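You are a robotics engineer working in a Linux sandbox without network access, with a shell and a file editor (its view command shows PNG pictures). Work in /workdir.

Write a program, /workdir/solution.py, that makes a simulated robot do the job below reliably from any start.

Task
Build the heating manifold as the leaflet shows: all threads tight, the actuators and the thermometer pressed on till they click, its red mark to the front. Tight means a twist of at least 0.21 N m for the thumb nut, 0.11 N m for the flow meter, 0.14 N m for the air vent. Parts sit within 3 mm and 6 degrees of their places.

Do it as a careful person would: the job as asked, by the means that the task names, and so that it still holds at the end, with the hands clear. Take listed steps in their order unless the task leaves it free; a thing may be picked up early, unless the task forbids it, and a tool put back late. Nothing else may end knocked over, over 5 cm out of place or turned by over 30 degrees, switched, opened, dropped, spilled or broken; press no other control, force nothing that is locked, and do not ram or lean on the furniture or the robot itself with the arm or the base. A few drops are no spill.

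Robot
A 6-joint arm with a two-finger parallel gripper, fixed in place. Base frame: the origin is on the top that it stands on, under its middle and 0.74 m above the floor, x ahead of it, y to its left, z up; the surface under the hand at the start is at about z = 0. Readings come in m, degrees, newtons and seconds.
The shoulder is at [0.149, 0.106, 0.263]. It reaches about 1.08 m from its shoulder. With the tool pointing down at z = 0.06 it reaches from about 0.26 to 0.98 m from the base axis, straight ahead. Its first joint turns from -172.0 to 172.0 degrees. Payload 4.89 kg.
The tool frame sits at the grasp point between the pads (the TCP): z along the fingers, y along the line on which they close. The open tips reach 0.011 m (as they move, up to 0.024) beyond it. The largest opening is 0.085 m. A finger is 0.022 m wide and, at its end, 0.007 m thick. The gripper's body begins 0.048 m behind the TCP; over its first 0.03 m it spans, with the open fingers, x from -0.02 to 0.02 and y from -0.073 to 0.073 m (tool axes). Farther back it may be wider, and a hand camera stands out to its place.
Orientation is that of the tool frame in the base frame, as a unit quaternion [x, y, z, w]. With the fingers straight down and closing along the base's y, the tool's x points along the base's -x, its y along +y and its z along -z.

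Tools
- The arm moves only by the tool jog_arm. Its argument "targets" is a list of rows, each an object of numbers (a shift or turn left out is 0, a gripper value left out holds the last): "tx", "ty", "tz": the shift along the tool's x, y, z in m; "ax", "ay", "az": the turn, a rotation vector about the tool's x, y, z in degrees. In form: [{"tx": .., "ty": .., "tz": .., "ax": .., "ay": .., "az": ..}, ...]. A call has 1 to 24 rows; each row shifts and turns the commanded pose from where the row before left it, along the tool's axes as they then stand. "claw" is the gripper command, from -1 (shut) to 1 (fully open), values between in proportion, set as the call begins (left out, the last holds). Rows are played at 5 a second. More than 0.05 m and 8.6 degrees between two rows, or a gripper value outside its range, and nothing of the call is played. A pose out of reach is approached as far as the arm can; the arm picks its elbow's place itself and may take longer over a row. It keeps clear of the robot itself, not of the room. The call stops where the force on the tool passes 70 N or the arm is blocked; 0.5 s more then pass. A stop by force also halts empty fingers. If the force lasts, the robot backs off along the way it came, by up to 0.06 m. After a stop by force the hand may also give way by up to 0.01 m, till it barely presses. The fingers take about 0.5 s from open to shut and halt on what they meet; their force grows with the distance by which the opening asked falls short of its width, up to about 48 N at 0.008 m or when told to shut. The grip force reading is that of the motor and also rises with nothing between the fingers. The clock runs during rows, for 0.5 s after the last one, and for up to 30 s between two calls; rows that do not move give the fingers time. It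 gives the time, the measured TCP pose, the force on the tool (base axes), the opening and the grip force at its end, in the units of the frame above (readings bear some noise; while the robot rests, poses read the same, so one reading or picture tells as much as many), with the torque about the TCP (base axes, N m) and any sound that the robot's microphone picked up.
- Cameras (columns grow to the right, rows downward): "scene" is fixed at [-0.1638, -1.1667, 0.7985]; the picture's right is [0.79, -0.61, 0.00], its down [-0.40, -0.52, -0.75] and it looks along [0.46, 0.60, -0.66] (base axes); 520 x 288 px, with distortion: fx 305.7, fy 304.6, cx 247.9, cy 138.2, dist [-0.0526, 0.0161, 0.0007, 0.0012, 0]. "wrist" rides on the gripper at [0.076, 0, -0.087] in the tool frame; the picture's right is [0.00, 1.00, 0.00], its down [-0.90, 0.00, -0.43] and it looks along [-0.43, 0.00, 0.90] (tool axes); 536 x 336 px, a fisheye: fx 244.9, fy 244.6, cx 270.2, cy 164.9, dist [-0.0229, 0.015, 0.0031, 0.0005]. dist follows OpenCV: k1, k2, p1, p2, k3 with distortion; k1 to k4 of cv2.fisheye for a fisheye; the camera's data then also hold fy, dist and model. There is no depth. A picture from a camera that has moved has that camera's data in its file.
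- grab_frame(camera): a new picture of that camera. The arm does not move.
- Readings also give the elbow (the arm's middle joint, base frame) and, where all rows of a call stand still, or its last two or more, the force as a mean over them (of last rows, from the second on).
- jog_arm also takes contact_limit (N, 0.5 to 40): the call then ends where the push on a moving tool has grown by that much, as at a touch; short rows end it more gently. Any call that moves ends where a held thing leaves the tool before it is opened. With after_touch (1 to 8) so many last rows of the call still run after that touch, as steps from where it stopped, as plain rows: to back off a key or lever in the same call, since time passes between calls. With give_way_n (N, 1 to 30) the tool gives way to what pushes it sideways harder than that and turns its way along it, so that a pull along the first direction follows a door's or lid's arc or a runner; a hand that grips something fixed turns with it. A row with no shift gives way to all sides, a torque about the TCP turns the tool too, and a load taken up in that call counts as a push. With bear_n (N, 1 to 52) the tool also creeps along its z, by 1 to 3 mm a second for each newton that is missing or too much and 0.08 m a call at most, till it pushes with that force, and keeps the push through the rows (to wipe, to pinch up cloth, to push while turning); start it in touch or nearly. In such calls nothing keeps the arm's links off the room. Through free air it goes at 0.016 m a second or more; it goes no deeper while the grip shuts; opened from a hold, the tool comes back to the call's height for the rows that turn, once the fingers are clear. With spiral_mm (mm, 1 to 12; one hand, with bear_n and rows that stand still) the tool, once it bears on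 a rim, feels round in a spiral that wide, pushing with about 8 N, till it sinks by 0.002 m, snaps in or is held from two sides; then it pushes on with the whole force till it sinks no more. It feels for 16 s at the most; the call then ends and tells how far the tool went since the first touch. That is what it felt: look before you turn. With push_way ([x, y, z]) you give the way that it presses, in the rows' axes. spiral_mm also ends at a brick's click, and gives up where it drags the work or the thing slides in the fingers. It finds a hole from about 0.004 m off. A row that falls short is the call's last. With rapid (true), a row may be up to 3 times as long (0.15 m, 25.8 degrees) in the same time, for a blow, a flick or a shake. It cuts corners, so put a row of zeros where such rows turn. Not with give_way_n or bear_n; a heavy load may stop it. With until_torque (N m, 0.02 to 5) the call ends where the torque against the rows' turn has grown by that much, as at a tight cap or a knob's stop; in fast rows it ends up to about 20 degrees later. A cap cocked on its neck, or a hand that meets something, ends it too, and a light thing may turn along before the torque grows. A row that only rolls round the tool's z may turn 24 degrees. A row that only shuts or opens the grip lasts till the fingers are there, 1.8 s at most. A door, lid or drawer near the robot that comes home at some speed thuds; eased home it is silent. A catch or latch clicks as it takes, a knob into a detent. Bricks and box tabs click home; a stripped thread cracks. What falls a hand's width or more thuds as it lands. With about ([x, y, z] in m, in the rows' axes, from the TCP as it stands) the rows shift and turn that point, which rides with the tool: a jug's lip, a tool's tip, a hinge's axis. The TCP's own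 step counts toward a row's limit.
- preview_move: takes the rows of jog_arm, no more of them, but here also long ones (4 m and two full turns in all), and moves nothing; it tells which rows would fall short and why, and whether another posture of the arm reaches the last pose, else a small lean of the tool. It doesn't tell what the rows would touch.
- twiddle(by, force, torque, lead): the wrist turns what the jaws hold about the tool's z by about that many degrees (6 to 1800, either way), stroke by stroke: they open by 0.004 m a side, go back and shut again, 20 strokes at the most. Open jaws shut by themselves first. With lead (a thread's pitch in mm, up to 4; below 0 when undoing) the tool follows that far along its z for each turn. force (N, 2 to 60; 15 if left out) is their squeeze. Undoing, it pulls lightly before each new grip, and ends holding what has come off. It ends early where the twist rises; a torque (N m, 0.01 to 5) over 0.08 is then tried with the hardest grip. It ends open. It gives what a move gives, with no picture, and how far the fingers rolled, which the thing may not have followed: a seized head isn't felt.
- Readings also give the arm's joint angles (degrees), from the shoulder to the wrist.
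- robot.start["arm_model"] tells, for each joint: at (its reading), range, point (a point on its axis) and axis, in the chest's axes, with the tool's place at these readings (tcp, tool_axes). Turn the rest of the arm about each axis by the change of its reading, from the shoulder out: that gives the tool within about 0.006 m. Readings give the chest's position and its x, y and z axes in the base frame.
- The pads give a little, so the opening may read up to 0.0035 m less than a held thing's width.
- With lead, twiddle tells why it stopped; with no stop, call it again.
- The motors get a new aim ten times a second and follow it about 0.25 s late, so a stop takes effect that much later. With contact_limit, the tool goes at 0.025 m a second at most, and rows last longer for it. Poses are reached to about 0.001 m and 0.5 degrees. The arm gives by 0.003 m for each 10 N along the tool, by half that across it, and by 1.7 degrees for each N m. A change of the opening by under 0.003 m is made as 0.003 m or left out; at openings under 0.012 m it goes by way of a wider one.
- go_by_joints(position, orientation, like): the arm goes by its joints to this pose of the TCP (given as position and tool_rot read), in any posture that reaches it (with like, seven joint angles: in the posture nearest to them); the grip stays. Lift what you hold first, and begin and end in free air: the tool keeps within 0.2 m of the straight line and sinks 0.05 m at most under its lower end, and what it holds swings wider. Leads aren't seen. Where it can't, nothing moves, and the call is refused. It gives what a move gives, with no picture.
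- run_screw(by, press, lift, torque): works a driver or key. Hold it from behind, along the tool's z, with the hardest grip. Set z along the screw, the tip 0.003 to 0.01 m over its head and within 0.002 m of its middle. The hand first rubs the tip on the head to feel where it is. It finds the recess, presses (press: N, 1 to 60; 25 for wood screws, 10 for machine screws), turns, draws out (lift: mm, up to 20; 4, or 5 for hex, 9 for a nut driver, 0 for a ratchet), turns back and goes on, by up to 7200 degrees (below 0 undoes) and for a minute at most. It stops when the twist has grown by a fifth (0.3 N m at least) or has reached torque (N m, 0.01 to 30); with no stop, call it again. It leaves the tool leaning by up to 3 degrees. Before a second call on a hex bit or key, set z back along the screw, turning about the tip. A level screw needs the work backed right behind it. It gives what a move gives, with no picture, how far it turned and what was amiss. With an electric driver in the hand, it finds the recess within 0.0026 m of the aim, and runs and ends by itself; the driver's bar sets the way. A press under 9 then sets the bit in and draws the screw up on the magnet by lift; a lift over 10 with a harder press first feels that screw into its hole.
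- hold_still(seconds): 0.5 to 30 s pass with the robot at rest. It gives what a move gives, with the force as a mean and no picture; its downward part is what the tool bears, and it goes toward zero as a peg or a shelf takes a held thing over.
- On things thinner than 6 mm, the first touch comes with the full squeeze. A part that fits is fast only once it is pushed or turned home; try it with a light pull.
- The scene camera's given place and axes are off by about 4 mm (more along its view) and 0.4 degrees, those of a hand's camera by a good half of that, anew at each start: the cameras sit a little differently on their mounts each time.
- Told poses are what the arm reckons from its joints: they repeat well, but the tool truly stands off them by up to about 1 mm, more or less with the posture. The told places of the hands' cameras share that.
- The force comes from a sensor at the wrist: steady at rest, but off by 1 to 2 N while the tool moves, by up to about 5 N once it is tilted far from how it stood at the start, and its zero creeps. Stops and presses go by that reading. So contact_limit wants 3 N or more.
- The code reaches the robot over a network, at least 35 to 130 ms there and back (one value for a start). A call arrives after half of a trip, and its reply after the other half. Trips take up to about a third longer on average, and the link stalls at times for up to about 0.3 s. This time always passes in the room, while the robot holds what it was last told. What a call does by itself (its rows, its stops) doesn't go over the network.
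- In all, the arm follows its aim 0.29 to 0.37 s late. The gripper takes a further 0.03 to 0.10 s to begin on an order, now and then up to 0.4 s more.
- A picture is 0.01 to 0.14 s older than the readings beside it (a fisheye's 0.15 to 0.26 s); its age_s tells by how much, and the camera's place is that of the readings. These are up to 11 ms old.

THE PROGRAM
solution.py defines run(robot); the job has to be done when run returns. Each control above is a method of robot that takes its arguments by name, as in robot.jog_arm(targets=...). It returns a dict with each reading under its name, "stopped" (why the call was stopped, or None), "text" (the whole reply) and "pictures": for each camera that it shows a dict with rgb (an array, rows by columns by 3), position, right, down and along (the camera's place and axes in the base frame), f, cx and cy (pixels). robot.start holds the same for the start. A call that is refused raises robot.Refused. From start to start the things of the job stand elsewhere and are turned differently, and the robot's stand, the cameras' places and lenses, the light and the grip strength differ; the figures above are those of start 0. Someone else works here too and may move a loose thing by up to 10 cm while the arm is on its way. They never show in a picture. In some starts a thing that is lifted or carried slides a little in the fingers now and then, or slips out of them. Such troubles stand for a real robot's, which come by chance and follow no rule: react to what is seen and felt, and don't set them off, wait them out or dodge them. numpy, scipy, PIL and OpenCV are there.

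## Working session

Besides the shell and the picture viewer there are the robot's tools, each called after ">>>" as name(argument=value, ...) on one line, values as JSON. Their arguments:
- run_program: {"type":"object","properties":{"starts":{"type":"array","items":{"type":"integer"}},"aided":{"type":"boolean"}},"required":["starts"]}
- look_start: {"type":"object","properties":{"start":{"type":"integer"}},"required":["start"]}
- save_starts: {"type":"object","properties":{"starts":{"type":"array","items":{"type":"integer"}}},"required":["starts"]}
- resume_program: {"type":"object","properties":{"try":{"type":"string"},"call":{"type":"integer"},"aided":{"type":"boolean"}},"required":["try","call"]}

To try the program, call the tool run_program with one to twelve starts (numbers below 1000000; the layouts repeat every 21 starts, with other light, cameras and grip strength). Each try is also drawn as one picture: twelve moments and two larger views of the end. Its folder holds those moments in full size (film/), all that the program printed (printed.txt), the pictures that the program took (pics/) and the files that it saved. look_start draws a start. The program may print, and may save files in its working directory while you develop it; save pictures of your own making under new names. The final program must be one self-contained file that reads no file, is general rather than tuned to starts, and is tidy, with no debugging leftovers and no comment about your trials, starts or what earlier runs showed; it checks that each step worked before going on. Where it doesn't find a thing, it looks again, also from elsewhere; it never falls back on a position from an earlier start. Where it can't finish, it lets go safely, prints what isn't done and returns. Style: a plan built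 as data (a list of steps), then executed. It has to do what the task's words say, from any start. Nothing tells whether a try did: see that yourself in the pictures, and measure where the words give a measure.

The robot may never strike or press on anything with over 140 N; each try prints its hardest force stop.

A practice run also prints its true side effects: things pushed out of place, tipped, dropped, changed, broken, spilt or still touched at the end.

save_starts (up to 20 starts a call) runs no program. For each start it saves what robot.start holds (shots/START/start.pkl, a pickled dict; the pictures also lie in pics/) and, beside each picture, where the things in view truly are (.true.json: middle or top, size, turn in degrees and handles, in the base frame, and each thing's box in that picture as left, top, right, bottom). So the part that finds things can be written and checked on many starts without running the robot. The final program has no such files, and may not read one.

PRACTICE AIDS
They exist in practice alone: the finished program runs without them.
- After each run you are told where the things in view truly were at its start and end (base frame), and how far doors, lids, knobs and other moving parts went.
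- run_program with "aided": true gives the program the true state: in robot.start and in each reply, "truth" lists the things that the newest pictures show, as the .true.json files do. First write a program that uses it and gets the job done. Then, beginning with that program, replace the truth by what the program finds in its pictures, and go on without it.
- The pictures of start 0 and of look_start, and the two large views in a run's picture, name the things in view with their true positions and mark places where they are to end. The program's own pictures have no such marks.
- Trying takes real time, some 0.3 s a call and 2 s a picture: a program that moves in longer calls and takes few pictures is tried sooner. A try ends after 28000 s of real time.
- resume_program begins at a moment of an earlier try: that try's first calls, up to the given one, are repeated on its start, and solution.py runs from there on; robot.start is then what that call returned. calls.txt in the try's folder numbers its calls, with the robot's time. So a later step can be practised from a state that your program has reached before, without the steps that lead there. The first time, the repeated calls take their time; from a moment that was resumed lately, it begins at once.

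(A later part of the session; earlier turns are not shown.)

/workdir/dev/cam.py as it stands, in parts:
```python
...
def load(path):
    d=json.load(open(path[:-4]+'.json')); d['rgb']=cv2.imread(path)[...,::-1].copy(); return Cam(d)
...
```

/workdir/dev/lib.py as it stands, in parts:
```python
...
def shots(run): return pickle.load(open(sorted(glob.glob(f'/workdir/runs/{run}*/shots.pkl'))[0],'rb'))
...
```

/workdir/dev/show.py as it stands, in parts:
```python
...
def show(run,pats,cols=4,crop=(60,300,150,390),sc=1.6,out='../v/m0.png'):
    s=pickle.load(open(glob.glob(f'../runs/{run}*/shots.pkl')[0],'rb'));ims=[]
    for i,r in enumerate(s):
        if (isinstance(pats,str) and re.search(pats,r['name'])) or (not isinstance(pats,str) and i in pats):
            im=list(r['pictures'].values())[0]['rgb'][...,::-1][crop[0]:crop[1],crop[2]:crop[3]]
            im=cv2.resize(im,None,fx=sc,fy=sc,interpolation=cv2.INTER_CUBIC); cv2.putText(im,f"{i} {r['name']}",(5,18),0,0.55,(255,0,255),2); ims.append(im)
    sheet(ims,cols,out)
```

```bash
cd /workdir; cat dev/e5.py dev/e6.py dev/e3.py dev/show.py dev/sheet.py dev/meas.py; python -c "
import pickle
for run in ('003','004','005','007','008','009'):
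    s=pickle.load(open(f'runs/{run}_start0/shots.pkl','rb')); print(run,[(i,r.get('name')) for i,r in enumerate(s)])
"; cat shots/0/pics/*wrist.true.json | head -60; ls shots/0/pics
```

```text
def run(robot):
    a=Arm(robot)
    for y,x,n in ((-275,365,'flow bar'),(-195,275,'return bar')):
        a.pick(327.5,y,48,36,0,n,zs=190); a.over(x,-520,48+6+tip(36)+25,-90,n,zs=190); a.touch(48+6+tip(36)-3,6); a.leave(50,n)
    for (x,y,yaw,zt,ys,dx) in ((382,-81,26,13.5,-635,0),):
        n='clamp strap'
        a.pick(x,y,zt,24,yaw,n); a.over(320+dx,ys,102+tip(24),0,n); a.touch(65+tip(24),5); a.leave(40,n)
    print('MARK')
    n='thumb nut'
    a.pick(487,-779,18,30,-90,n); a.over(320,-635,110+tip(30),-90,n); a.touch(80+tip(30),4); a.snap('nut on')
    a.call('twiddle','tw',by=1800,force=15,torque=0.26,lead=1.25); tell(a.snap('nut 1'),n)
    a.call('twiddle','tw',by=720,force=15,torque=0.26,lead=1.25); tell(a.snap('nut 2'),n)
    a.up(190)
    n='flow meter'
    a.pick(200,-715,40,22,-90,n,zs=190); a.over(365,-595,88+21+8+tip(22),-90,n,zs=190); a.touch(80+21+tip(22),4); tell(a.snap('meter on'),n)
    a.call('jog_arm','bear',targets=[{}]*3,bear_n=5); tell(a.snap('meter sp'),n)
    a.call('twiddle','tw',by=360,force=15,torque=0.14,lead=1.5); tell(a.snap('meter 1'),n)
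    a.call('twiddle','tw',by=1080,force=15,torque=0.14,lead=1.5); tell(a.snap('meter 2'),n)
    a.up(190)
    n='air vent'
    a.pick(380,-715,50,30,-90,n,zs=200); a.over(275,-445,88+31+8+tip(30),-90,n,zs=200); a.touch(80+31+tip(30),4); tell(a.snap('vent on'),n)
    a.call('jog_arm','bear',targets=[{}]*3,bear_n=5); a.snap('vent sp')
    a.call('twiddle','tw',by=1800,force=15,torque=0.18,lead=1.5); tell(a.snap('vent 1'),n)
    a.up(200)
    a.save()
def run(robot):
    a=Arm(robot)
    a.go([275,-445,200],down(-110)); a.fine([275,-445,135.8],down(-110))
    a.call('twiddle','vent',by=360,force=15,torque=0.2,lead=2); a.snap('vent 2'); a.up(200)
    n='thermometer'
    a.pick(440,-715,31,40,-90,n,zs=190); a.over(365,-445,93+18+12+tip(40),-90,n,zs=190); a.touch(85+tip(40),4); a.snap('thermo on')
    for f in (10,20,30,45): a.call('jog_arm','bear',targets=[{}]*5,bear_n=f)
    a.snap('thermo in'); a.leave(56,n,190)
    n='adapter ring'
    a.pick(190,-779,13.5,43,-90,n,zs=190,squeeze=39); a.over(275,-595,97+tip(43),-90,n,zs=190); a.touch(70+tip(43),4); tell(a.snap('adapter on'),n); a.leave(56,n,200)
    n='valve actuator'
    a.go([230,-850,160],down(-90)); a.pick(214,-907,38,43,-90,n,zs=130); a.go([250,-780,200]); a.over(275,-595,97+26+tip(43),-90,n,zs=200); a.touch(90+tip(43),4); tell(a.snap('act on'),n)
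    for f in (10,20,30,45): a.call('jog_arm','bear',targets=[{}]*5,bear_n=f)
    tell(a.snap('act in'),n); a.up(a.cp[2]+2,tag='pull');a.up(a.cp[2]+1,tag='pull'); a.leave(58,n,200); tell(a.snap('act'),n,'adapter ring')
    a.go([365,-595,200],down(-130),claw=-0.25); a.fine([365,-595,127.6],down(-130))
    for t in (0.17,0.22,0.28,0.35,0.45):
        a.call('twiddle','meter %.2f'%t,by=60,force=15,torque=t,lead=2); print([x['yaw'] for x in a.snap('t')['truth'] if x['centre'][2]>0.1 and x['name']=='flow meter'])
    a.up(200)
    n='lock ring'
    a.pick(193,-552,18,30,0,n,zs=190,squeeze=26); a.over(365,-595,152+tip(30),-90,n,zs=190); a.touch(75+tip(30),4); tell(a.snap('lock on'),n); a.leave(42,n,200); tell(a.snap('lock'),n)
    a.save()
def run(robot):
    a=Arm(robot)
    def show(t,r,p):
        a.note(r); print(t,np.round((a.p-p)*1000,1),np.round(Rot.from_matrix(DOWN.T@a.R).as_rotvec(degrees=True),2),r['force'],r['moment'],r['clock'])
    p=np.array([0.32,-0.5,0.2])
    a.go(p,DOWN)
    for i in range(3): show('zero',robot.jog_arm(targets=[{}]),p)
    show('hold',robot.hold_still(seconds=1),p)
    for i in range(6):
        p=p+[0,0.0003,0]; show('y+.3',robot.jog_arm(targets=[{'ty':0.0003}]),p)
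    for i in range(6):
        p=p+[0,-0.0003,0]; show('y-.3',robot.jog_arm(targets=[{'ty':-0.0003}]),p)
    for i in range(3):
        p=p+[0,0.04,0]; show('y+40',robot.jog_arm(targets=[{'ty':0.04}]),p);show('zero',robot.jog_arm(targets=[{}]),p)
        p=p+[0,-0.04,0]; show('y-40',robot.jog_arm(targets=[{'ty':-0.04},{},{}]),p);show('zero',robot.jog_arm(targets=[{}]),p)
    for c in (0.6,0.2,0,-0.2,-0.3,-0.5,-0.7,-1,-0.3,0): a.claw(c); a.snap()
    a.claw(-1)
    a.go([0.32,-0.5,0.055],DOWN); p=a.p.copy()
    r=robot.jog_arm(targets=[{'tz':0.002}]*12,contact_limit=3); show('touch',r,p); print(r['text']); print(r.keys())
    for i in range(2): show('zero',robot.jog_arm(targets=[{}]),p)
    r=robot.jog_arm(targets=[{}]*6,bear_n=15); show('bear',r,p); print(r['text'])
    for i in range(2): show('zero',robot.jog_arm(targets=[{}]),p)
    r=robot.jog_arm(targets=[{'tz':-0.01}]); show('up',r,p)
    r=robot.jog_arm(targets=[{'tz':0.02}],contact_limit=3); show('touch fast',r,p); print(r['text'])
    r=robot.jog_arm(targets=[{'tz':-0.01}]); show('up',r,p)
    a.go([0.32,-0.5,0.2],DOWN)
    print(robot.preview_move(targets=[{'ty':-0.7}])['text'])
    a.go([-0.05,-0.65,0.2],down(-20)); a.claw(0); a.snap('scene')
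    a.go([-0.05,-0.85,0.4],down(60)); a.snap('scene')
    a.go([-0.05,-0.85,0.4],down(-30)); a.snap('scene')
    a.save()
import sys,glob,re
from sheet import *
def show(run,pats,cols=4,crop=(60,300,150,390),sc=1.6,out='../v/m0.png'):
    s=pickle.load(open(glob.glob(f'../runs/{run}*/shots.pkl')[0],'rb'));ims=[]
    for i,r in enumerate(s):
        if (isinstance(pats,str) and re.search(pats,r['name'])) or (not isinstance(pats,str) and i in pats):
            im=list(r['pictures'].values())[0]['rgb'][...,::-1][crop[0]:crop[1],crop[2]:crop[3]]
            im=cv2.resize(im,None,fx=sc,fy=sc,interpolation=cv2.INTER_CUBIC); cv2.putText(im,f"{i} {r['name']}",(5,18),0,0.55,(255,0,255),2); ims.append(im)
    sheet(ims,cols,out)
import pickle,cv2,numpy as np,sys
def sheet(ims,cols,path):
    h=max(i.shape[0] for i in ims);w=max(i.shape[1] for i in ims)
    ims=[np.pad(i,((0,h-i.shape[0]),(0,w-i.shape[1]),(0,0))) for i in ims]
    while len(ims)%cols: ims.append(np.zeros_like(ims[0]))
    cv2.imwrite(path,np.vstack([np.hstack(ims[r:r+cols]) for r in range(0,len(ims),cols)]))
from cam import *
from sheet import sheet
def plane(c,o,eu,ev,u0,u1,v0,v1,sc,title='',step=5):
    """view of the plane o+u*eu+v*ev (mm), sc px per mm"""
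    U,V=np.meshgrid(np.arange(u0,u1,1/sc),np.arange(v1,v0,-1/sc))
    P=(np.array(o,float)+U[...,None]*np.array(eu)+V[...,None]*np.array(ev))/1000
    m=c.project(P).astype(np.float32)
    im=cv2.remap(c.rgb[...,::-1],m[...,0],m[...,1],cv2.INTER_CUBIC); g=im.copy()
    for u in range(int(np.ceil(u0/step))*step,int(u1),step):
        x=int(round((u-u0)*sc)); cv2.line(g,(x,0),(x,9999),(0,255,0) if u%10==0 else (255,255,0),1)
    for v in range(int(np.ceil(v0/step))*step,int(v1),step):
        y=int(round((v1-v)*sc)); cv2.line(g,(0,y),(9999,y),(0,255,0) if v%10==0 else (255,255,0),1)
    im=cv2.addWeighted(im,0.75,g,0.25,0)
    for u in range(int(np.ceil(u0/10))*10,int(u1),10): cv2.putText(im,str(u),(int((u-u0)*sc)-8,im.shape[0]-4),0,0.4,(255,0,255),1)
    for v in range(int(np.ceil(v0/10))*10,int(v1),10): cv2.putText(im,str(v),(0,int((v1-v)*sc)+4),0,0.4,(255,0,255),1)
    cv2.putText(im,title,(40,15),0,0.55,(255,0,255),2)
    return im
X,Y,Z=np.eye(3)
003 [(0, None), (1, None), (2, None), (3, None), (4, None), (5, None), (6, None), (7, None), (8, None), (9, None), (10, None), (11, None), (12, None)]
004 [(0, 'bars top'), (1, 'bars top1'), (2, 'bars top2'), (3, 'strap'), (4, 'flow side'), (5, 'plate top'), (6, 'plate left'), (7, 'plate right'), (8, 'plate front'), (9, 'bracket from inside'), (10, 'rack1'), (11, 'rack2'), (12, 'rack top'), (13, 'loose'), (14, 'act'), (15, 'lock'), (16, 'adapter'), (17, None)]
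005 [(0, None), (1, None), (2, None), (3, None), (4, None), (5, None), (6, None), (7, None), (8, None), (9, None), (10, None), (11, None), (12, None)]
007 [(0, 'flow bar pre'), (1, 'flow bar held'), (2, 'flow bar over'), (3, 'flow bar left'), (4, 'flow bar'), (5, 'return bar pre'), (6, 'return bar held'), (7, 'return bar over'), (8, 'return bar left'), (9, 'return bar'), (10, 'clamp strap pre'), (11, 'clamp strap held'), (12, 'clamp strap over'), (13, 'clamp strap left'), (14, 'clamp strap'), (15, 'clamp strap pre'), (16, 'clamp strap held'), (17, 'clamp strap over'), (18, 'clamp strap left'), (19, 'clamp strap'), (20, 'thumb nut pre'), (21, 'thumb nut held'), (22, 'thumb nut over'), (23, 'nut on'), (24, 'nut sp'), (25, 'nut 1'), (26, 'nut 2')]
008 [(0, 'flow bar pre'), (1, 'flow bar held'), (2, 'flow bar over'), (3, 'flow bar left'), (4, 'return bar pre'), (5, 'return bar held'), (6, 'return bar over'), (7, 'return bar left'), (8, 'clamp strap pre'), (9, 'clamp strap held'), (10, 'clamp strap over'), (11, 'clamp strap left'), (12, 'thumb nut pre'), (13, 'thumb nut held'), (14, 'thumb nut over'), (15, 'nut on'), (16, 'nut 1'), (17, 'nut 2'), (18, 'flow meter pre'), (19, 'flow meter held'), (20, 'flow meter over'), (21, 'meter on'), (22, 'meter sp'), (23, 'meter 1'), (24, 'meter 2'), (25, 'air vent pre'), (26, 'air vent held'), (27, 'air vent over'), (28, 'vent on'), (29, 'vent sp'), (30, 'vent 1')]
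009 [(0, 'vent 2'), (1, 'thermometer pre'), (2, 'thermometer held'), (3, 'thermometer over'), (4, 'thermo on'), (5, 'thermo in'), (6, 'thermometer left'), (7, 'adapter ring pre'), (8, 'adapter ring held'), (9, 'adapter ring over'), (10, 'adapter on'), (11, 'adapter ring left'), (12, 'valve actuator pre'), (13, 'valve actuator held'), (14, 'valve actuator over'), (15, 'act on'), (16, 'act in'), (17, 'valve actuator left'), (18, 'act'), (19, 't'), (20, 't'), (21, 't'), (22, 't'), (23, 't'), (24, 'lock ring pre'), (25, 'lock ring held'), (26, 'lock ring over'), (27, 'lock on'), (28, 'lock ring left'), (29, 'lock')]
{"time_s": 0.0, "things": [{"name": "flow bar", "centre": [0.318, -0.275, 0.052], "size": [0.301, 0.036, 0.07], "yaw": 0.0, "tilt": 0, "foot_top_z": [0.017, 0.087], "box": [172, -86, 242, 95]}, {"name": "return bar", "centre": [0.318, -0.195, 0.051], "size": [0.301, 0.036, 0.067], "yaw": 0.0, "tilt": 0, "foot_top_z": [0.017, 0.084], "box": [245, -86, 280, 91]}, {"name": "clamp strap", "centre": [0.237, -0.115, 0.019], "size": [0.024, 0.134, 0.013], "yaw": -90.0, "tilt": 0, "foot_top_z": [0.012, 0.025], "box": [299, -72, 332, 0]}, {"name": "clamp strap", "centre": [0.382, -0.081, 0.013], "size": [0.024, 0.134, 0.013], "yaw": -64.0, "tilt": 6, "foot_top_z": [0.0, 0.027], "box": [309, 3, 352, 79]}, {"name": "lock ring", "centre": [0.193, -0.552, 0.023], "size": [0.03, 0.03, 0.022], "yaw": 102.0, "tilt": 0, "foot_top_z": [0.012, 0.034], "box": [72, -41, 102, -10]}, {"name": "adapter ring", "centre": [0.19, -0.779, 0.018], "size": [0.043, 0.043, 0.012], "yaw": -78.0, "tilt": 0, "foot_top_z": [0.012, 0.024], "box": [16, -9, 37, 20]}, {"name": "lock ring", "centre": [0.097, -0.58, 0.011], "size": [0.03, 0.03, 0.022], "yaw": -179.0, "tilt": 0, "foot_top_z": [0.0, 0.022],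 "box": [65, -76, 101, -42]}, {"name": "adapter ring", "centre": [0.325, -0.863, 0.018], "size": [0.043, 0.043, 0.012], "yaw": -94.0, "tilt": 0, "foot_top_z": [0.012, 0.024], "box": [4, 52, 21, 77]}, {"name": "lock ring", "centre": [0.363, -0.782, 0.023], "size": [0.03, 0.03, 0.022], "yaw": 124.0, "tilt": 0, "foot_top_z": [0.012, 0.034], "box": [19, 63, 35, 82]}, {"name": "adapter ring", "centre": [0.436, -0.843, 0.018], "size": [0.043, 0.043, 0.012], "yaw": -141.0, "tilt": 0, "foot_top_z": [0.012, 0.024], "box": [15, 93, 30, 114]}, {"name": "thumb nut", "centre": [0.501, -0.904, 0.01], "size": [0.03, 0.03, 0.016], "yaw": -91.0, "tilt": 18, "foot_top_z": [-0.002, 0.023], "box": [13, 122, 23, 134]}, {"name": "thumb nut", "centre": [0.487, -0.779, 0.02], "size": [0.03, 0.03, 0.016], "yaw": 124.0, "tilt": 0, "foot_top_z": [0.012, 0.028], "box": [31, 113, 42, 127]}, {"name": "flow meter", "centre": [0.2, -0.715, 0.05], "size": [0.022, 0.022, 0.062], "yaw": -90.0, "tilt": 0, "foot_top_z": [0.019, 0.081], "box": [17, -16, 46, 16]}, {"name": "valve actuator", "centre": [0.214, -0.907, 0.038], "size": [0.043, 0.043, 0.051], "yaw": -12.0, "tilt": 0, "foot_top_z": [0.012, 0.063]}, {"name": "flow meter", "centre": [0.26, -0.715, 0.05], "size": [0.022, 0.022, 0.062], "yaw": -90.0, "tilt": 0, "foot_top_z": [0.019, 0.081], "box": [12, 8, 46, 42]}, {"name": "valve actuator", "centre": [0.313, -0.928, 0.038], "size": [0.043, 0.043, 0.051], "yaw": -128.0, "tilt": 0, "foot_top_z": [0.012, 0.063], "box": [1, 58, 8, 74]}]}000_scene.json
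000_scene.png
000_scene.true.json
000_wrist.json
000_wrist.png
000_wrist.true.json
```

View /workdir/start0/pics/000_scene.png

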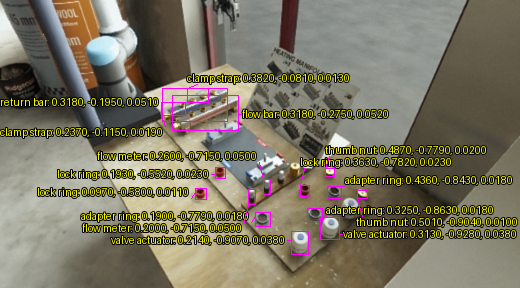

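View /workdir/start0/pics/000_wrist.png

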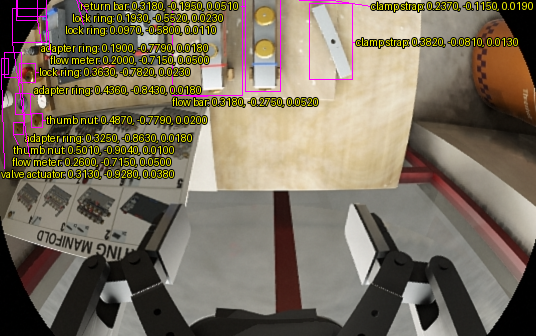

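```bash
cd /workdir/dev; python -c "
from show import *
show('004',[5,10,12,13,14,15,16,3],cols=3,crop=(0,336,0,536),sc=1.0)
show('009','.',cols=6,crop=(60,260,170,370),sc=1.3,out='../v/m1.png')
"; cat leaf.py; ls ../v
```

```text
from cam import *
s=pickle.load(open('../runs/003_start0/shots.pkl','rb'))
up=np.array([0.5,0,0.866]);k=1;tiles=[]
for h in (0.225,0.142,0.055):
    for y in [-0.355,-0.458,-0.562,-0.665]:
        c=Cam(s[k]['pictures']['wrist']);k+=1
        u,v=np.meshgrid(np.linspace(-.06,.06,760),np.linspace(-.052,.052,660))
        P=np.array([0.495,y,0.012])+up*(h-v[...,None])+np.array([0,-1,0])*u[...,None]
        m=c.project(P).astype(np.float32)
        im=cv2.remap(c.rgb[...,::-1],m[...,0],m[...,1],cv2.INTER_LANCZOS4)
        tiles.append((255*(im/255.)**0.75).astype(np.uint8))
for r in range(3):
    t=tiles[r*4:r*4+4]
    cv2.imwrite(f'../v/leaf{r}.png',np.vstack([np.hstack(t[:2]),np.hstack(t[2:])]))
all0.png
all1.png
l0.png
leaf0.png
leaf1.png
leaf2.png
m0.png
m1.png
p0.png
p1.png
p2.png
s0.png
w0.png
```

View /workdir/v/m0.png

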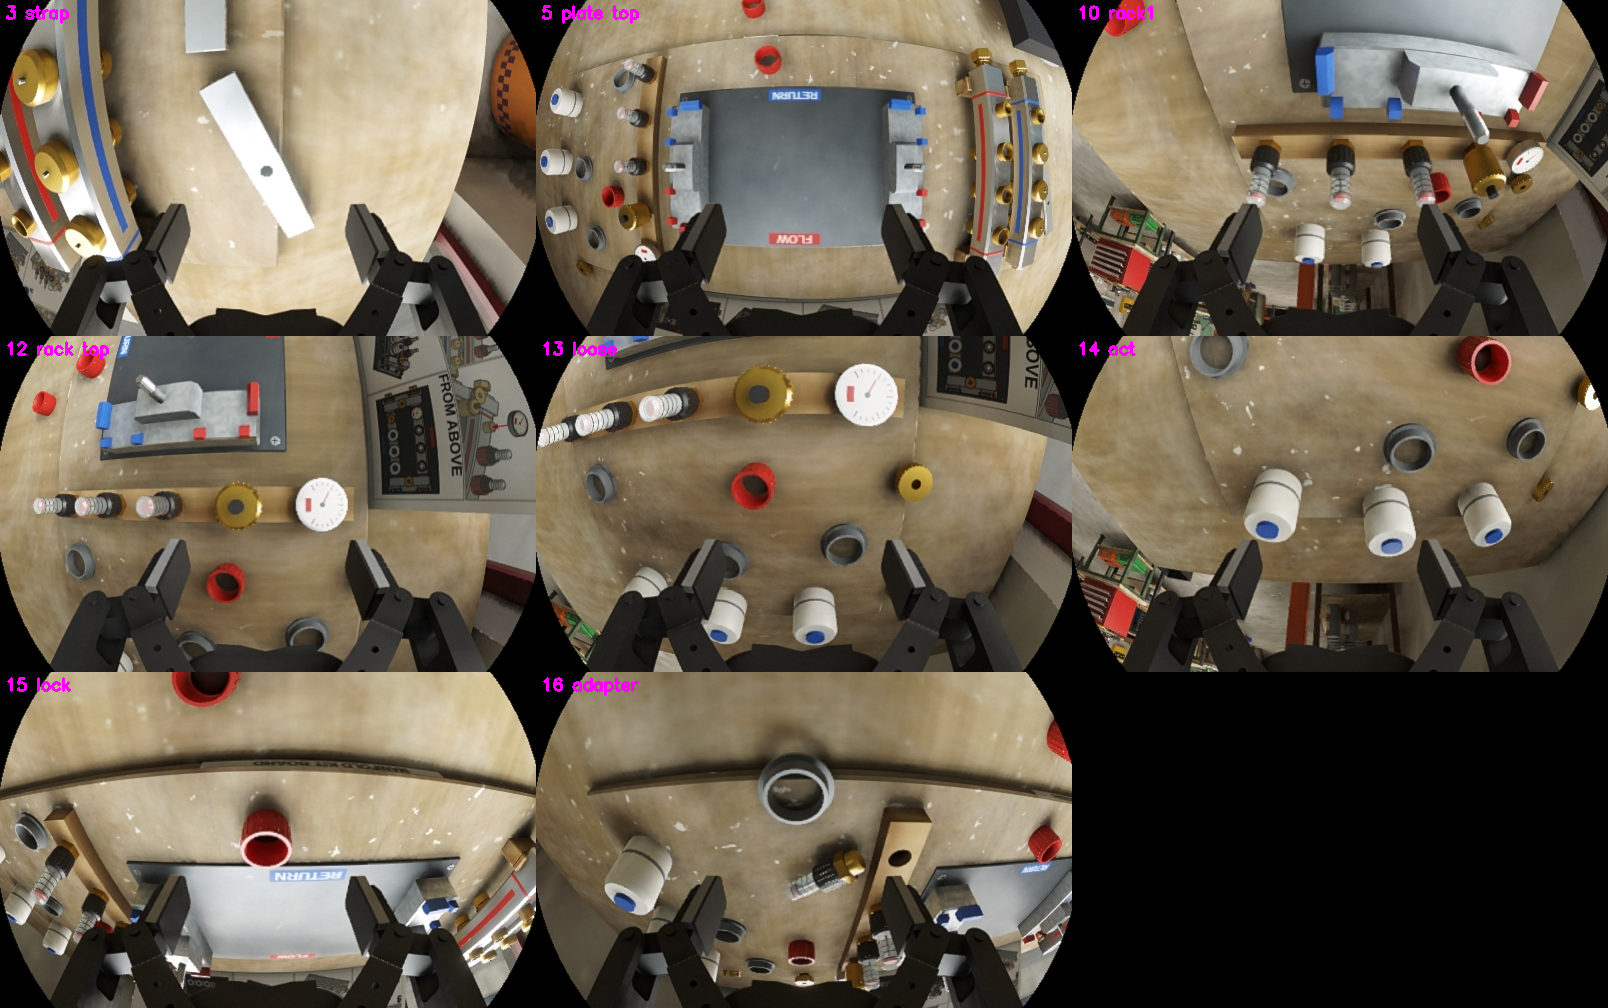

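View /workdir/v/m1.png

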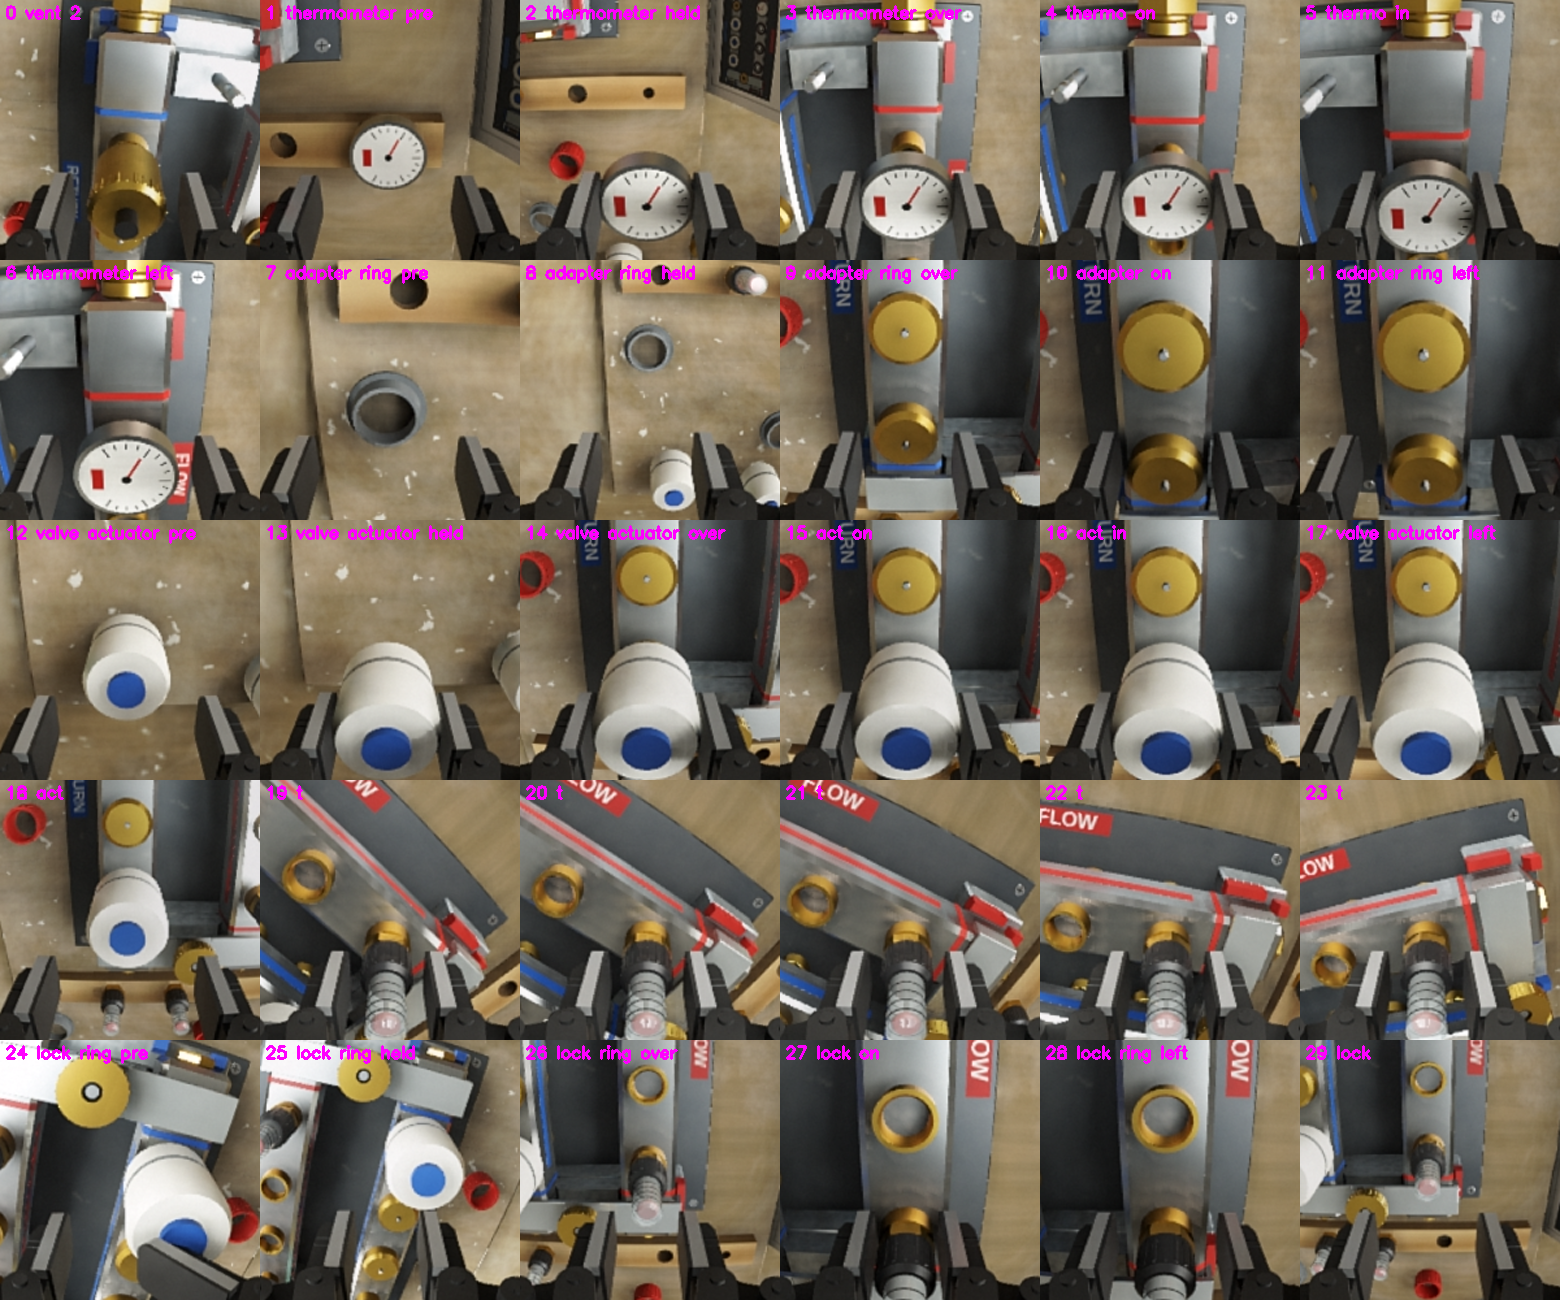

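View /workdir/v/leaf1.png

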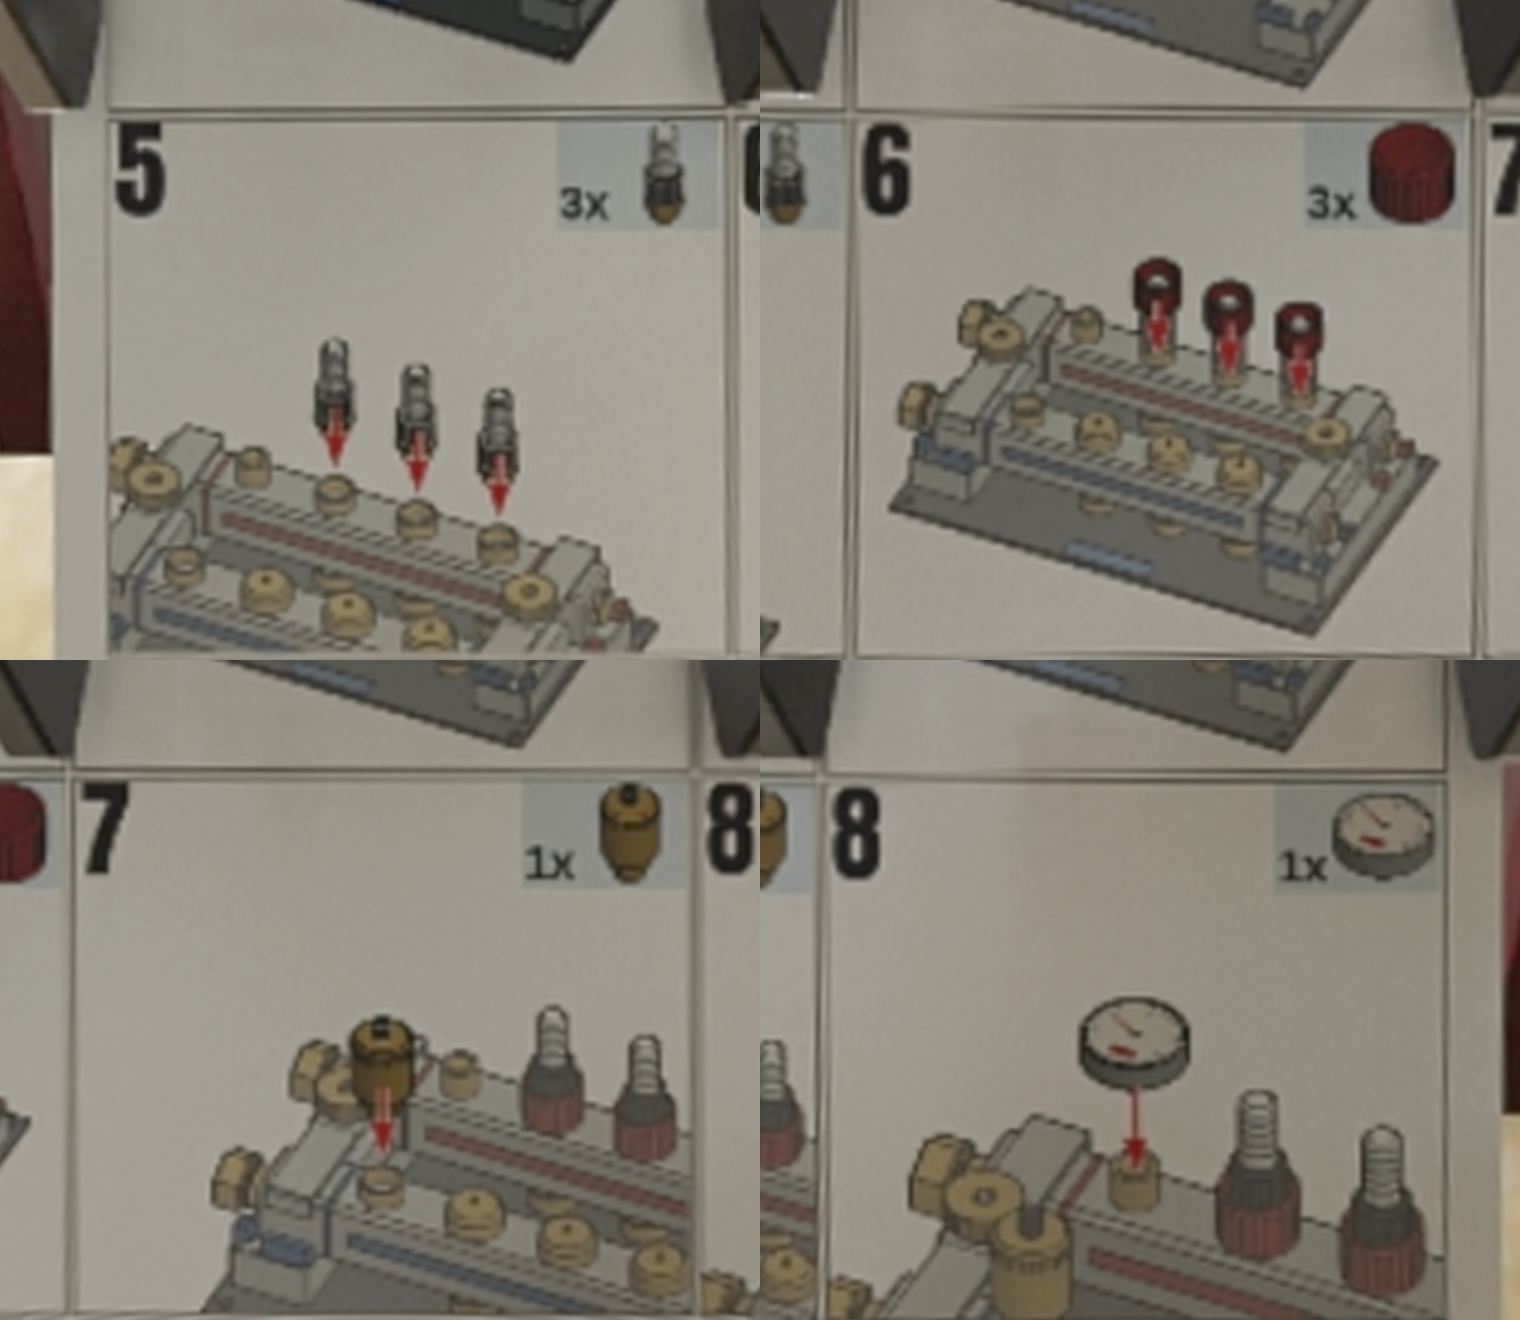

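View /workdir/v/leaf2.png

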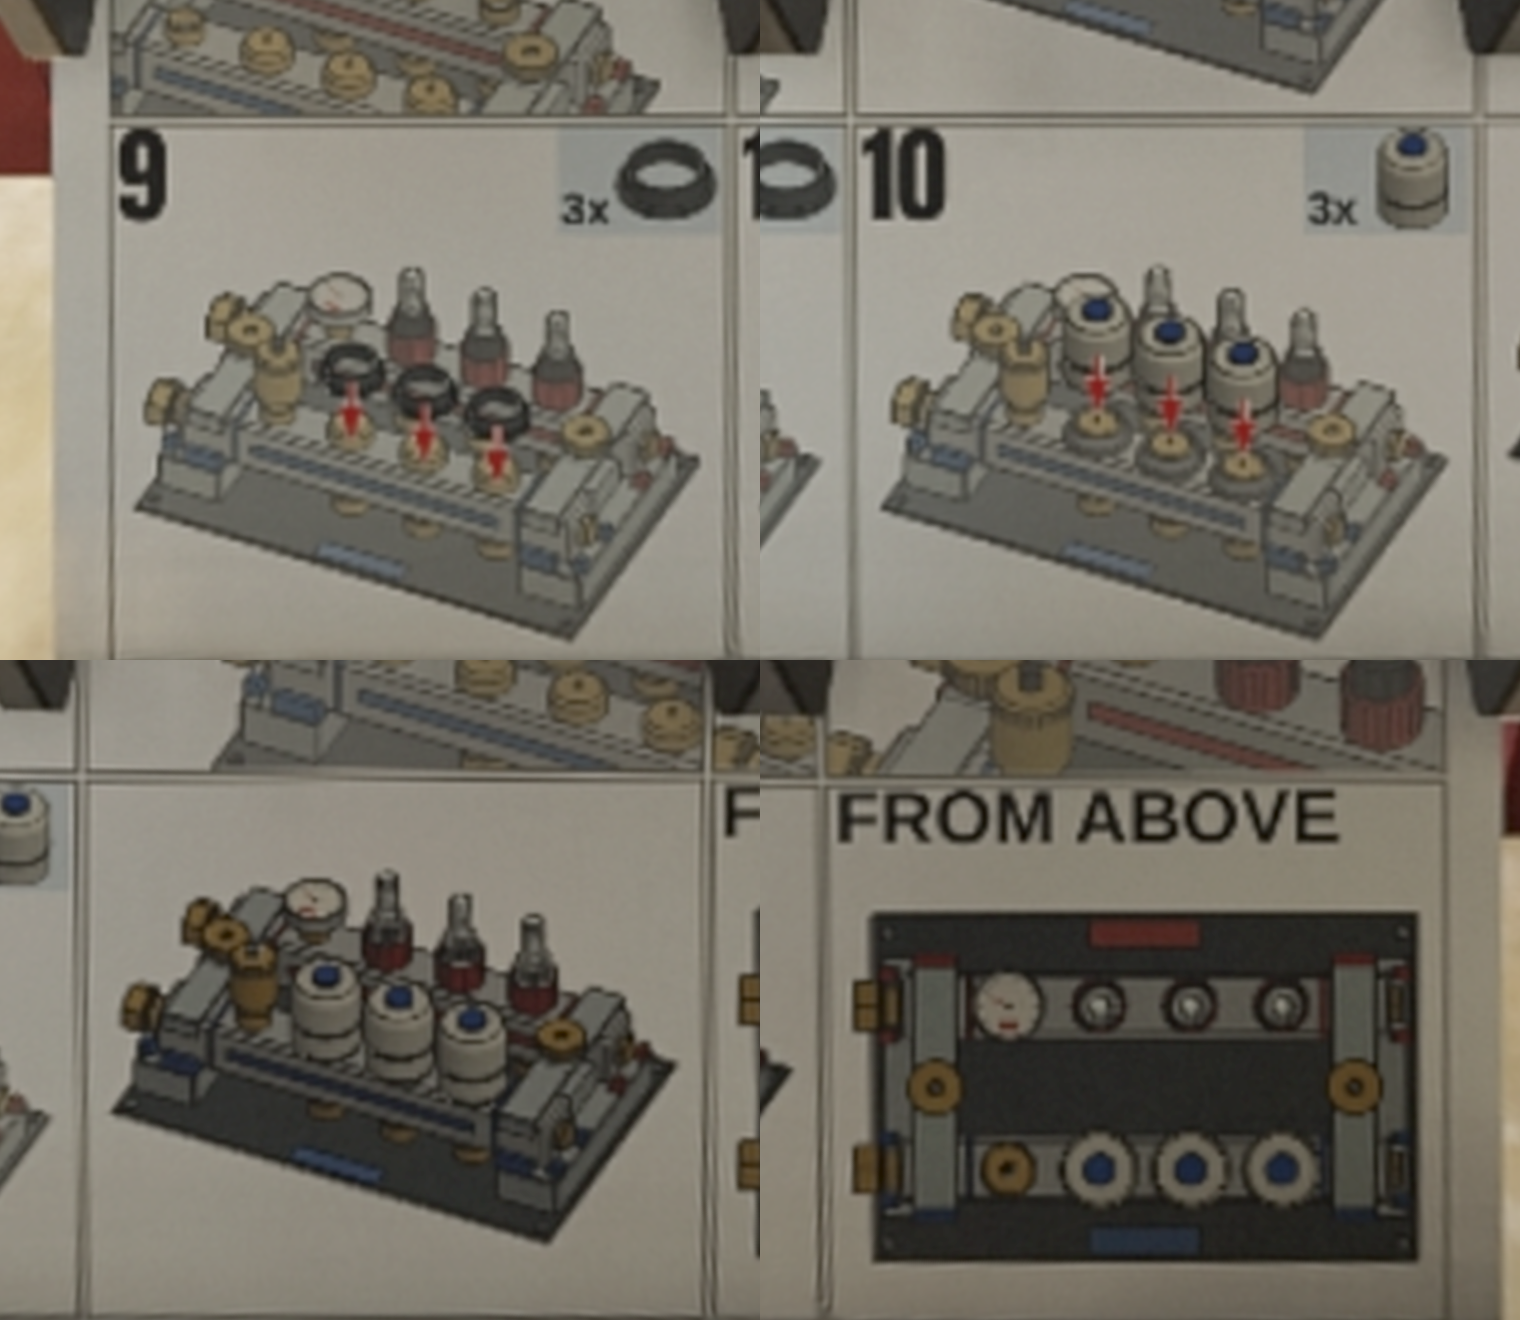

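```bash
cd /workdir; cat runs/009_start0/printed.txt | cut -c1-330 | tail -50; ls runs/009_start0 runs/009_start0/film; nproc; free -g
```

```text
over [ 275.5 -595.   119.7] yaw -90 F [0.24, -1.31, -0.68] M [0.2, 0.03, 0.03] w 38.8 0.1 t 442.9 | 
touch [ 275.4 -594.9   92.8] yaw -90 F [0.2, -0.9, -0.6] M [0.13, 0.02, 0.02] w 38.8 0.0 t 444.6 | 
   TRUE adapter ring [0.191, -0.779, 0.018] -78.0 0 [0.012, 0.024]
   TRUE adapter ring [0.325, -0.863, 0.018] -94.0 0 [0.012, 0.024]
   TRUE adapter ring [0.436, -0.843, 0.018] -141.0 0 [0.012, 0.024]
open [ 275.4 -594.9   92.8] yaw -90 F [0.01, -0.89, -0.58] M [0.13, -0.01, 0.01] w 55.9 0.0 t 446.1 | 
down [ 213.7 -907.3   60. ] yaw -90 F [0.4, -1.3, -0.1] M [0.18, 0.04, 0.01] w 58.8 0.1 t 455.5 | 
grip valve actuator [ 213.7 -907.4   60.4] yaw -90 F [0.29, -1.25, 0.3] M [0.22, 0.06, 0.01] w 42.0 47.3 t 457.0 | 
lift [ 214.2 -906.6  129.3] yaw -90 F [0.1, -1.8, -1.4] M [0.26, 0.0, 0.0] w 42.0 47.5 t 458.2 | 
over [ 274.9 -595.   145.2] yaw -90 F [0.2, -1.2, -0.9] M [0.17, 0.01, 0.01] w 42.0 47.7 t 464.3 | 
touch [ 274.9 -595.2  130.5] yaw -90 F [0.4, -1.2, -0.1] M [0.18, 0.05, 0.01] w 42.0 47.4 t 466.0 | stopped in row 1: touch
   TRUE valve actuator [0.275, -0.595, 0.108] -12.0 0 [0.083, 0.134]
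   TRUE valve actuator [0.313, -0.928, 0.038] -128.0 0 [0.012, 0.063]
bear [ 275.  -595.4  130.4] yaw -90 F [-0.07, 1.22, 8.49] M [0.3, 0.06, 0.01] w 42.0 46.8 t 467.7 | 
bear [ 275.  -595.6  130.3] yaw -90 F [-0.55, 3.94, 17.61] M [0.42, 0.1, 0.01] w 42.0 47.4 t 469.3 | 
bear [ 274.9 -595.   129.4] yaw -90 F [-0.4, 6.68, 26.63] M [0.41, 0.12, 0.01] w 42.0 48.0 t 471.0 | heard: snap
bear [ 274.9 -596.3  126.5] yaw -90 F [-1.36, 10.05, 38.74] M [0.37, 0.09, -0.03] w 42.0 47.6 t 472.6 | 
   TRUE valve actuator [0.275, -0.595, 0.107] -12.0 0 [0.081, 0.132]
   TRUE valve actuator [0.313, -0.928, 0.038] -128.0 0 [0.012, 0.063]
pull [ 275.  -596.3  126.4] yaw -90 F [-0.8, 5.4, 35.6] M [0.39, -0.03, 0.0] w 42.0 48.6 t 473.5 | 
pull [ 275.  -596.4  126.4] yaw -90 F [-1.0, 4.8, 33.2] M [0.37, -0.06, 0.0] w 42.0 47.5 t 474.4 | 
open [ 274.9 -596.2  126.5] yaw -90 F [0.26, -1.12, -0.34] M [0.17, 0.02, 0.02] w 58.0 0.1 t 476.7 | 
   TRUE adapter ring [0.191, -0.779, 0.018] -78.0 0 [0.012, 0.024]
   TRUE adapter ring [0.325, -0.863, 0.018] -94.0 0 [0.012, 0.024]
   TRUE adapter ring [0.436, -0.843, 0.018] -141.0 0 [0.012, 0.024]
   TRUE valve actuator [0.275, -0.595, 0.107] -12.0 0 [0.081, 0.132]
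   TRUE valve actuator [0.313, -0.928, 0.038] -128.0 0 [0.012, 0.063]
meter 0.17 [ 365.4 -595.5  127.7] yaw -134 F [0.29, -0.93, -0.45] M [0.13, 0.05, 0.01] w 31.6 0.1 t 492.4 | fingers rolled: 1.0 ; strokes: 2 ; stopped: the twist at the wrist rose to the torque asked for
[-86.0]
meter 0.22 [ 365.7 -595.5  127.8] yaw -145 F [0.59, -1.24, -0.59] M [0.16, 0.06, 0.0] w 31.6 0.1 t 504.3 | fingers rolled: 1.0 ; strokes: 2 ; stopped: the twist at the wrist rose to the torque asked for
[-89.0]
meter 0.28 [ 365.7 -595.4  128. ] yaw -152 F [0.62, -1.33, -0.92] M [0.2, 0.05, -0.01] w 31.6 0.0 t 515.7 | fingers rolled: 1.0 ; strokes: 2 ; stopped: the twist at the wrist rose to the torque asked for
[-89.0]
meter 0.35 [ 366.1 -595.5  128.1] yaw -168 F [0.39, -1.27, -0.75] M [0.17, 0.03, 0.0] w 31.6 0.0 t 527.5 | fingers rolled: 6.0 ; strokes: 2 ; stopped: the twist at the wrist rose to the torque asked for
[-89.0]
meter 0.45 [ 366.2 -596.   128.2] yaw 166 F [0.35, -1.25, -1.17] M [0.16, 0.04, 0.0] w 31.6 0.2 t 540.7 | fingers rolled: 18.0 ; strokes: 2 ; stopped: the twist at the wrist rose to the torque asked for
[-90.0]
STOP [ 293.9 -584.8  136.1] yaw 105 F [1.6, -0.6, 1.6] M [0.18, 0.04, -0.01] w 55.9 0.1 t 545.6 | stops so far: 1, the hardest at 82 N ; stopped in row 3: the force on the tool passed its limit at 82 N (the readings are from after the stop); the commanded pose is now the measured one
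down [ 293.5 -585.   135.8] yaw 104 F [2.4, -1.3, 1.6] M [0.19, 0.08, -0.02] w 56.4 0.0 t 548.4 | stops so far: 1, the hardest at 82 N ; stopped in row 1: touch
grip lock ring [ 292.7 -585.9  137.5] yaw 104 F [0.05, -1.09, 3.99] M [0.19, 0.05, 0.0] w 29.2 0.4 t 550.1 | stops so far: 1, the hardest at 82 N
lift [ 294.8 -584.5  189.6] yaw 105 F [0.2, -1.0, -1.1] M [0.13, 0.02, -0.01] w 26.4 0.1 t 552.0 | stops so far: 1, the hardest at 82 N
over [ 365.2 -595.1  176.3] yaw -90 F [-0.2, -1.1, -0.2] M [0.14, -0.05, 0.0] w 26.4 0.1 t 560.3 | stops so far: 1, the hardest at 82 N
touch [ 365.2 -595.4  102.7] yaw -90 F [0.2, -0.5, 0.6] M [0.09, 0.05, 0.01] w 26.4 0.0 t 564.2 | stops so far: 1, the hardest at 82 N ; stopped in row 2: touch
   TRUE lock ring [0.193, -0.552, 0.023] 102.0 0 [0.012, 0.034]
   TRUE lock ring [0.097, -0.58, 0.011] -179.0 0 [0.0, 0.022]
   TRUE lock ring [0.363, -0.782, 0.023] 124.0 0 [0.012, 0.034]
open [ 365.2 -595.4  102.7] yaw -90 F [0.43, -0.76, -0.39] M [0.09, 0.06, 0.0] w 42.3 0.0 t 565.7 | stops so far: 1, the hardest at 82 N
   TRUE lock ring [0.193, -0.552, 0.023] 102.0 0 [0.012, 0.034]
   TRUE lock ring [0.097, -0.58, 0.011] -179.0 0 [0.0, 0.022]
   TRUE lock ring [0.363, -0.782, 0.023] 124.0 0 [0.012, 0.034]
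runs/009_start0:
calls.txt
film
film.png
pics
printed.txt
shots.pkl
solution.py

runs/009_start0/film:
00_0s.png
01_19s.png
02_30s.png
03_46s.png
04_62s.png
05_73s.png
06_194s.png
07_240s.png
08_375s.png
09_441s.png
10_492s.png
11_567s.png
2
               total        used        free      shared  buff/cache   available
Mem:               3           0           3           0           0           3
Swap:              0           0           0
```

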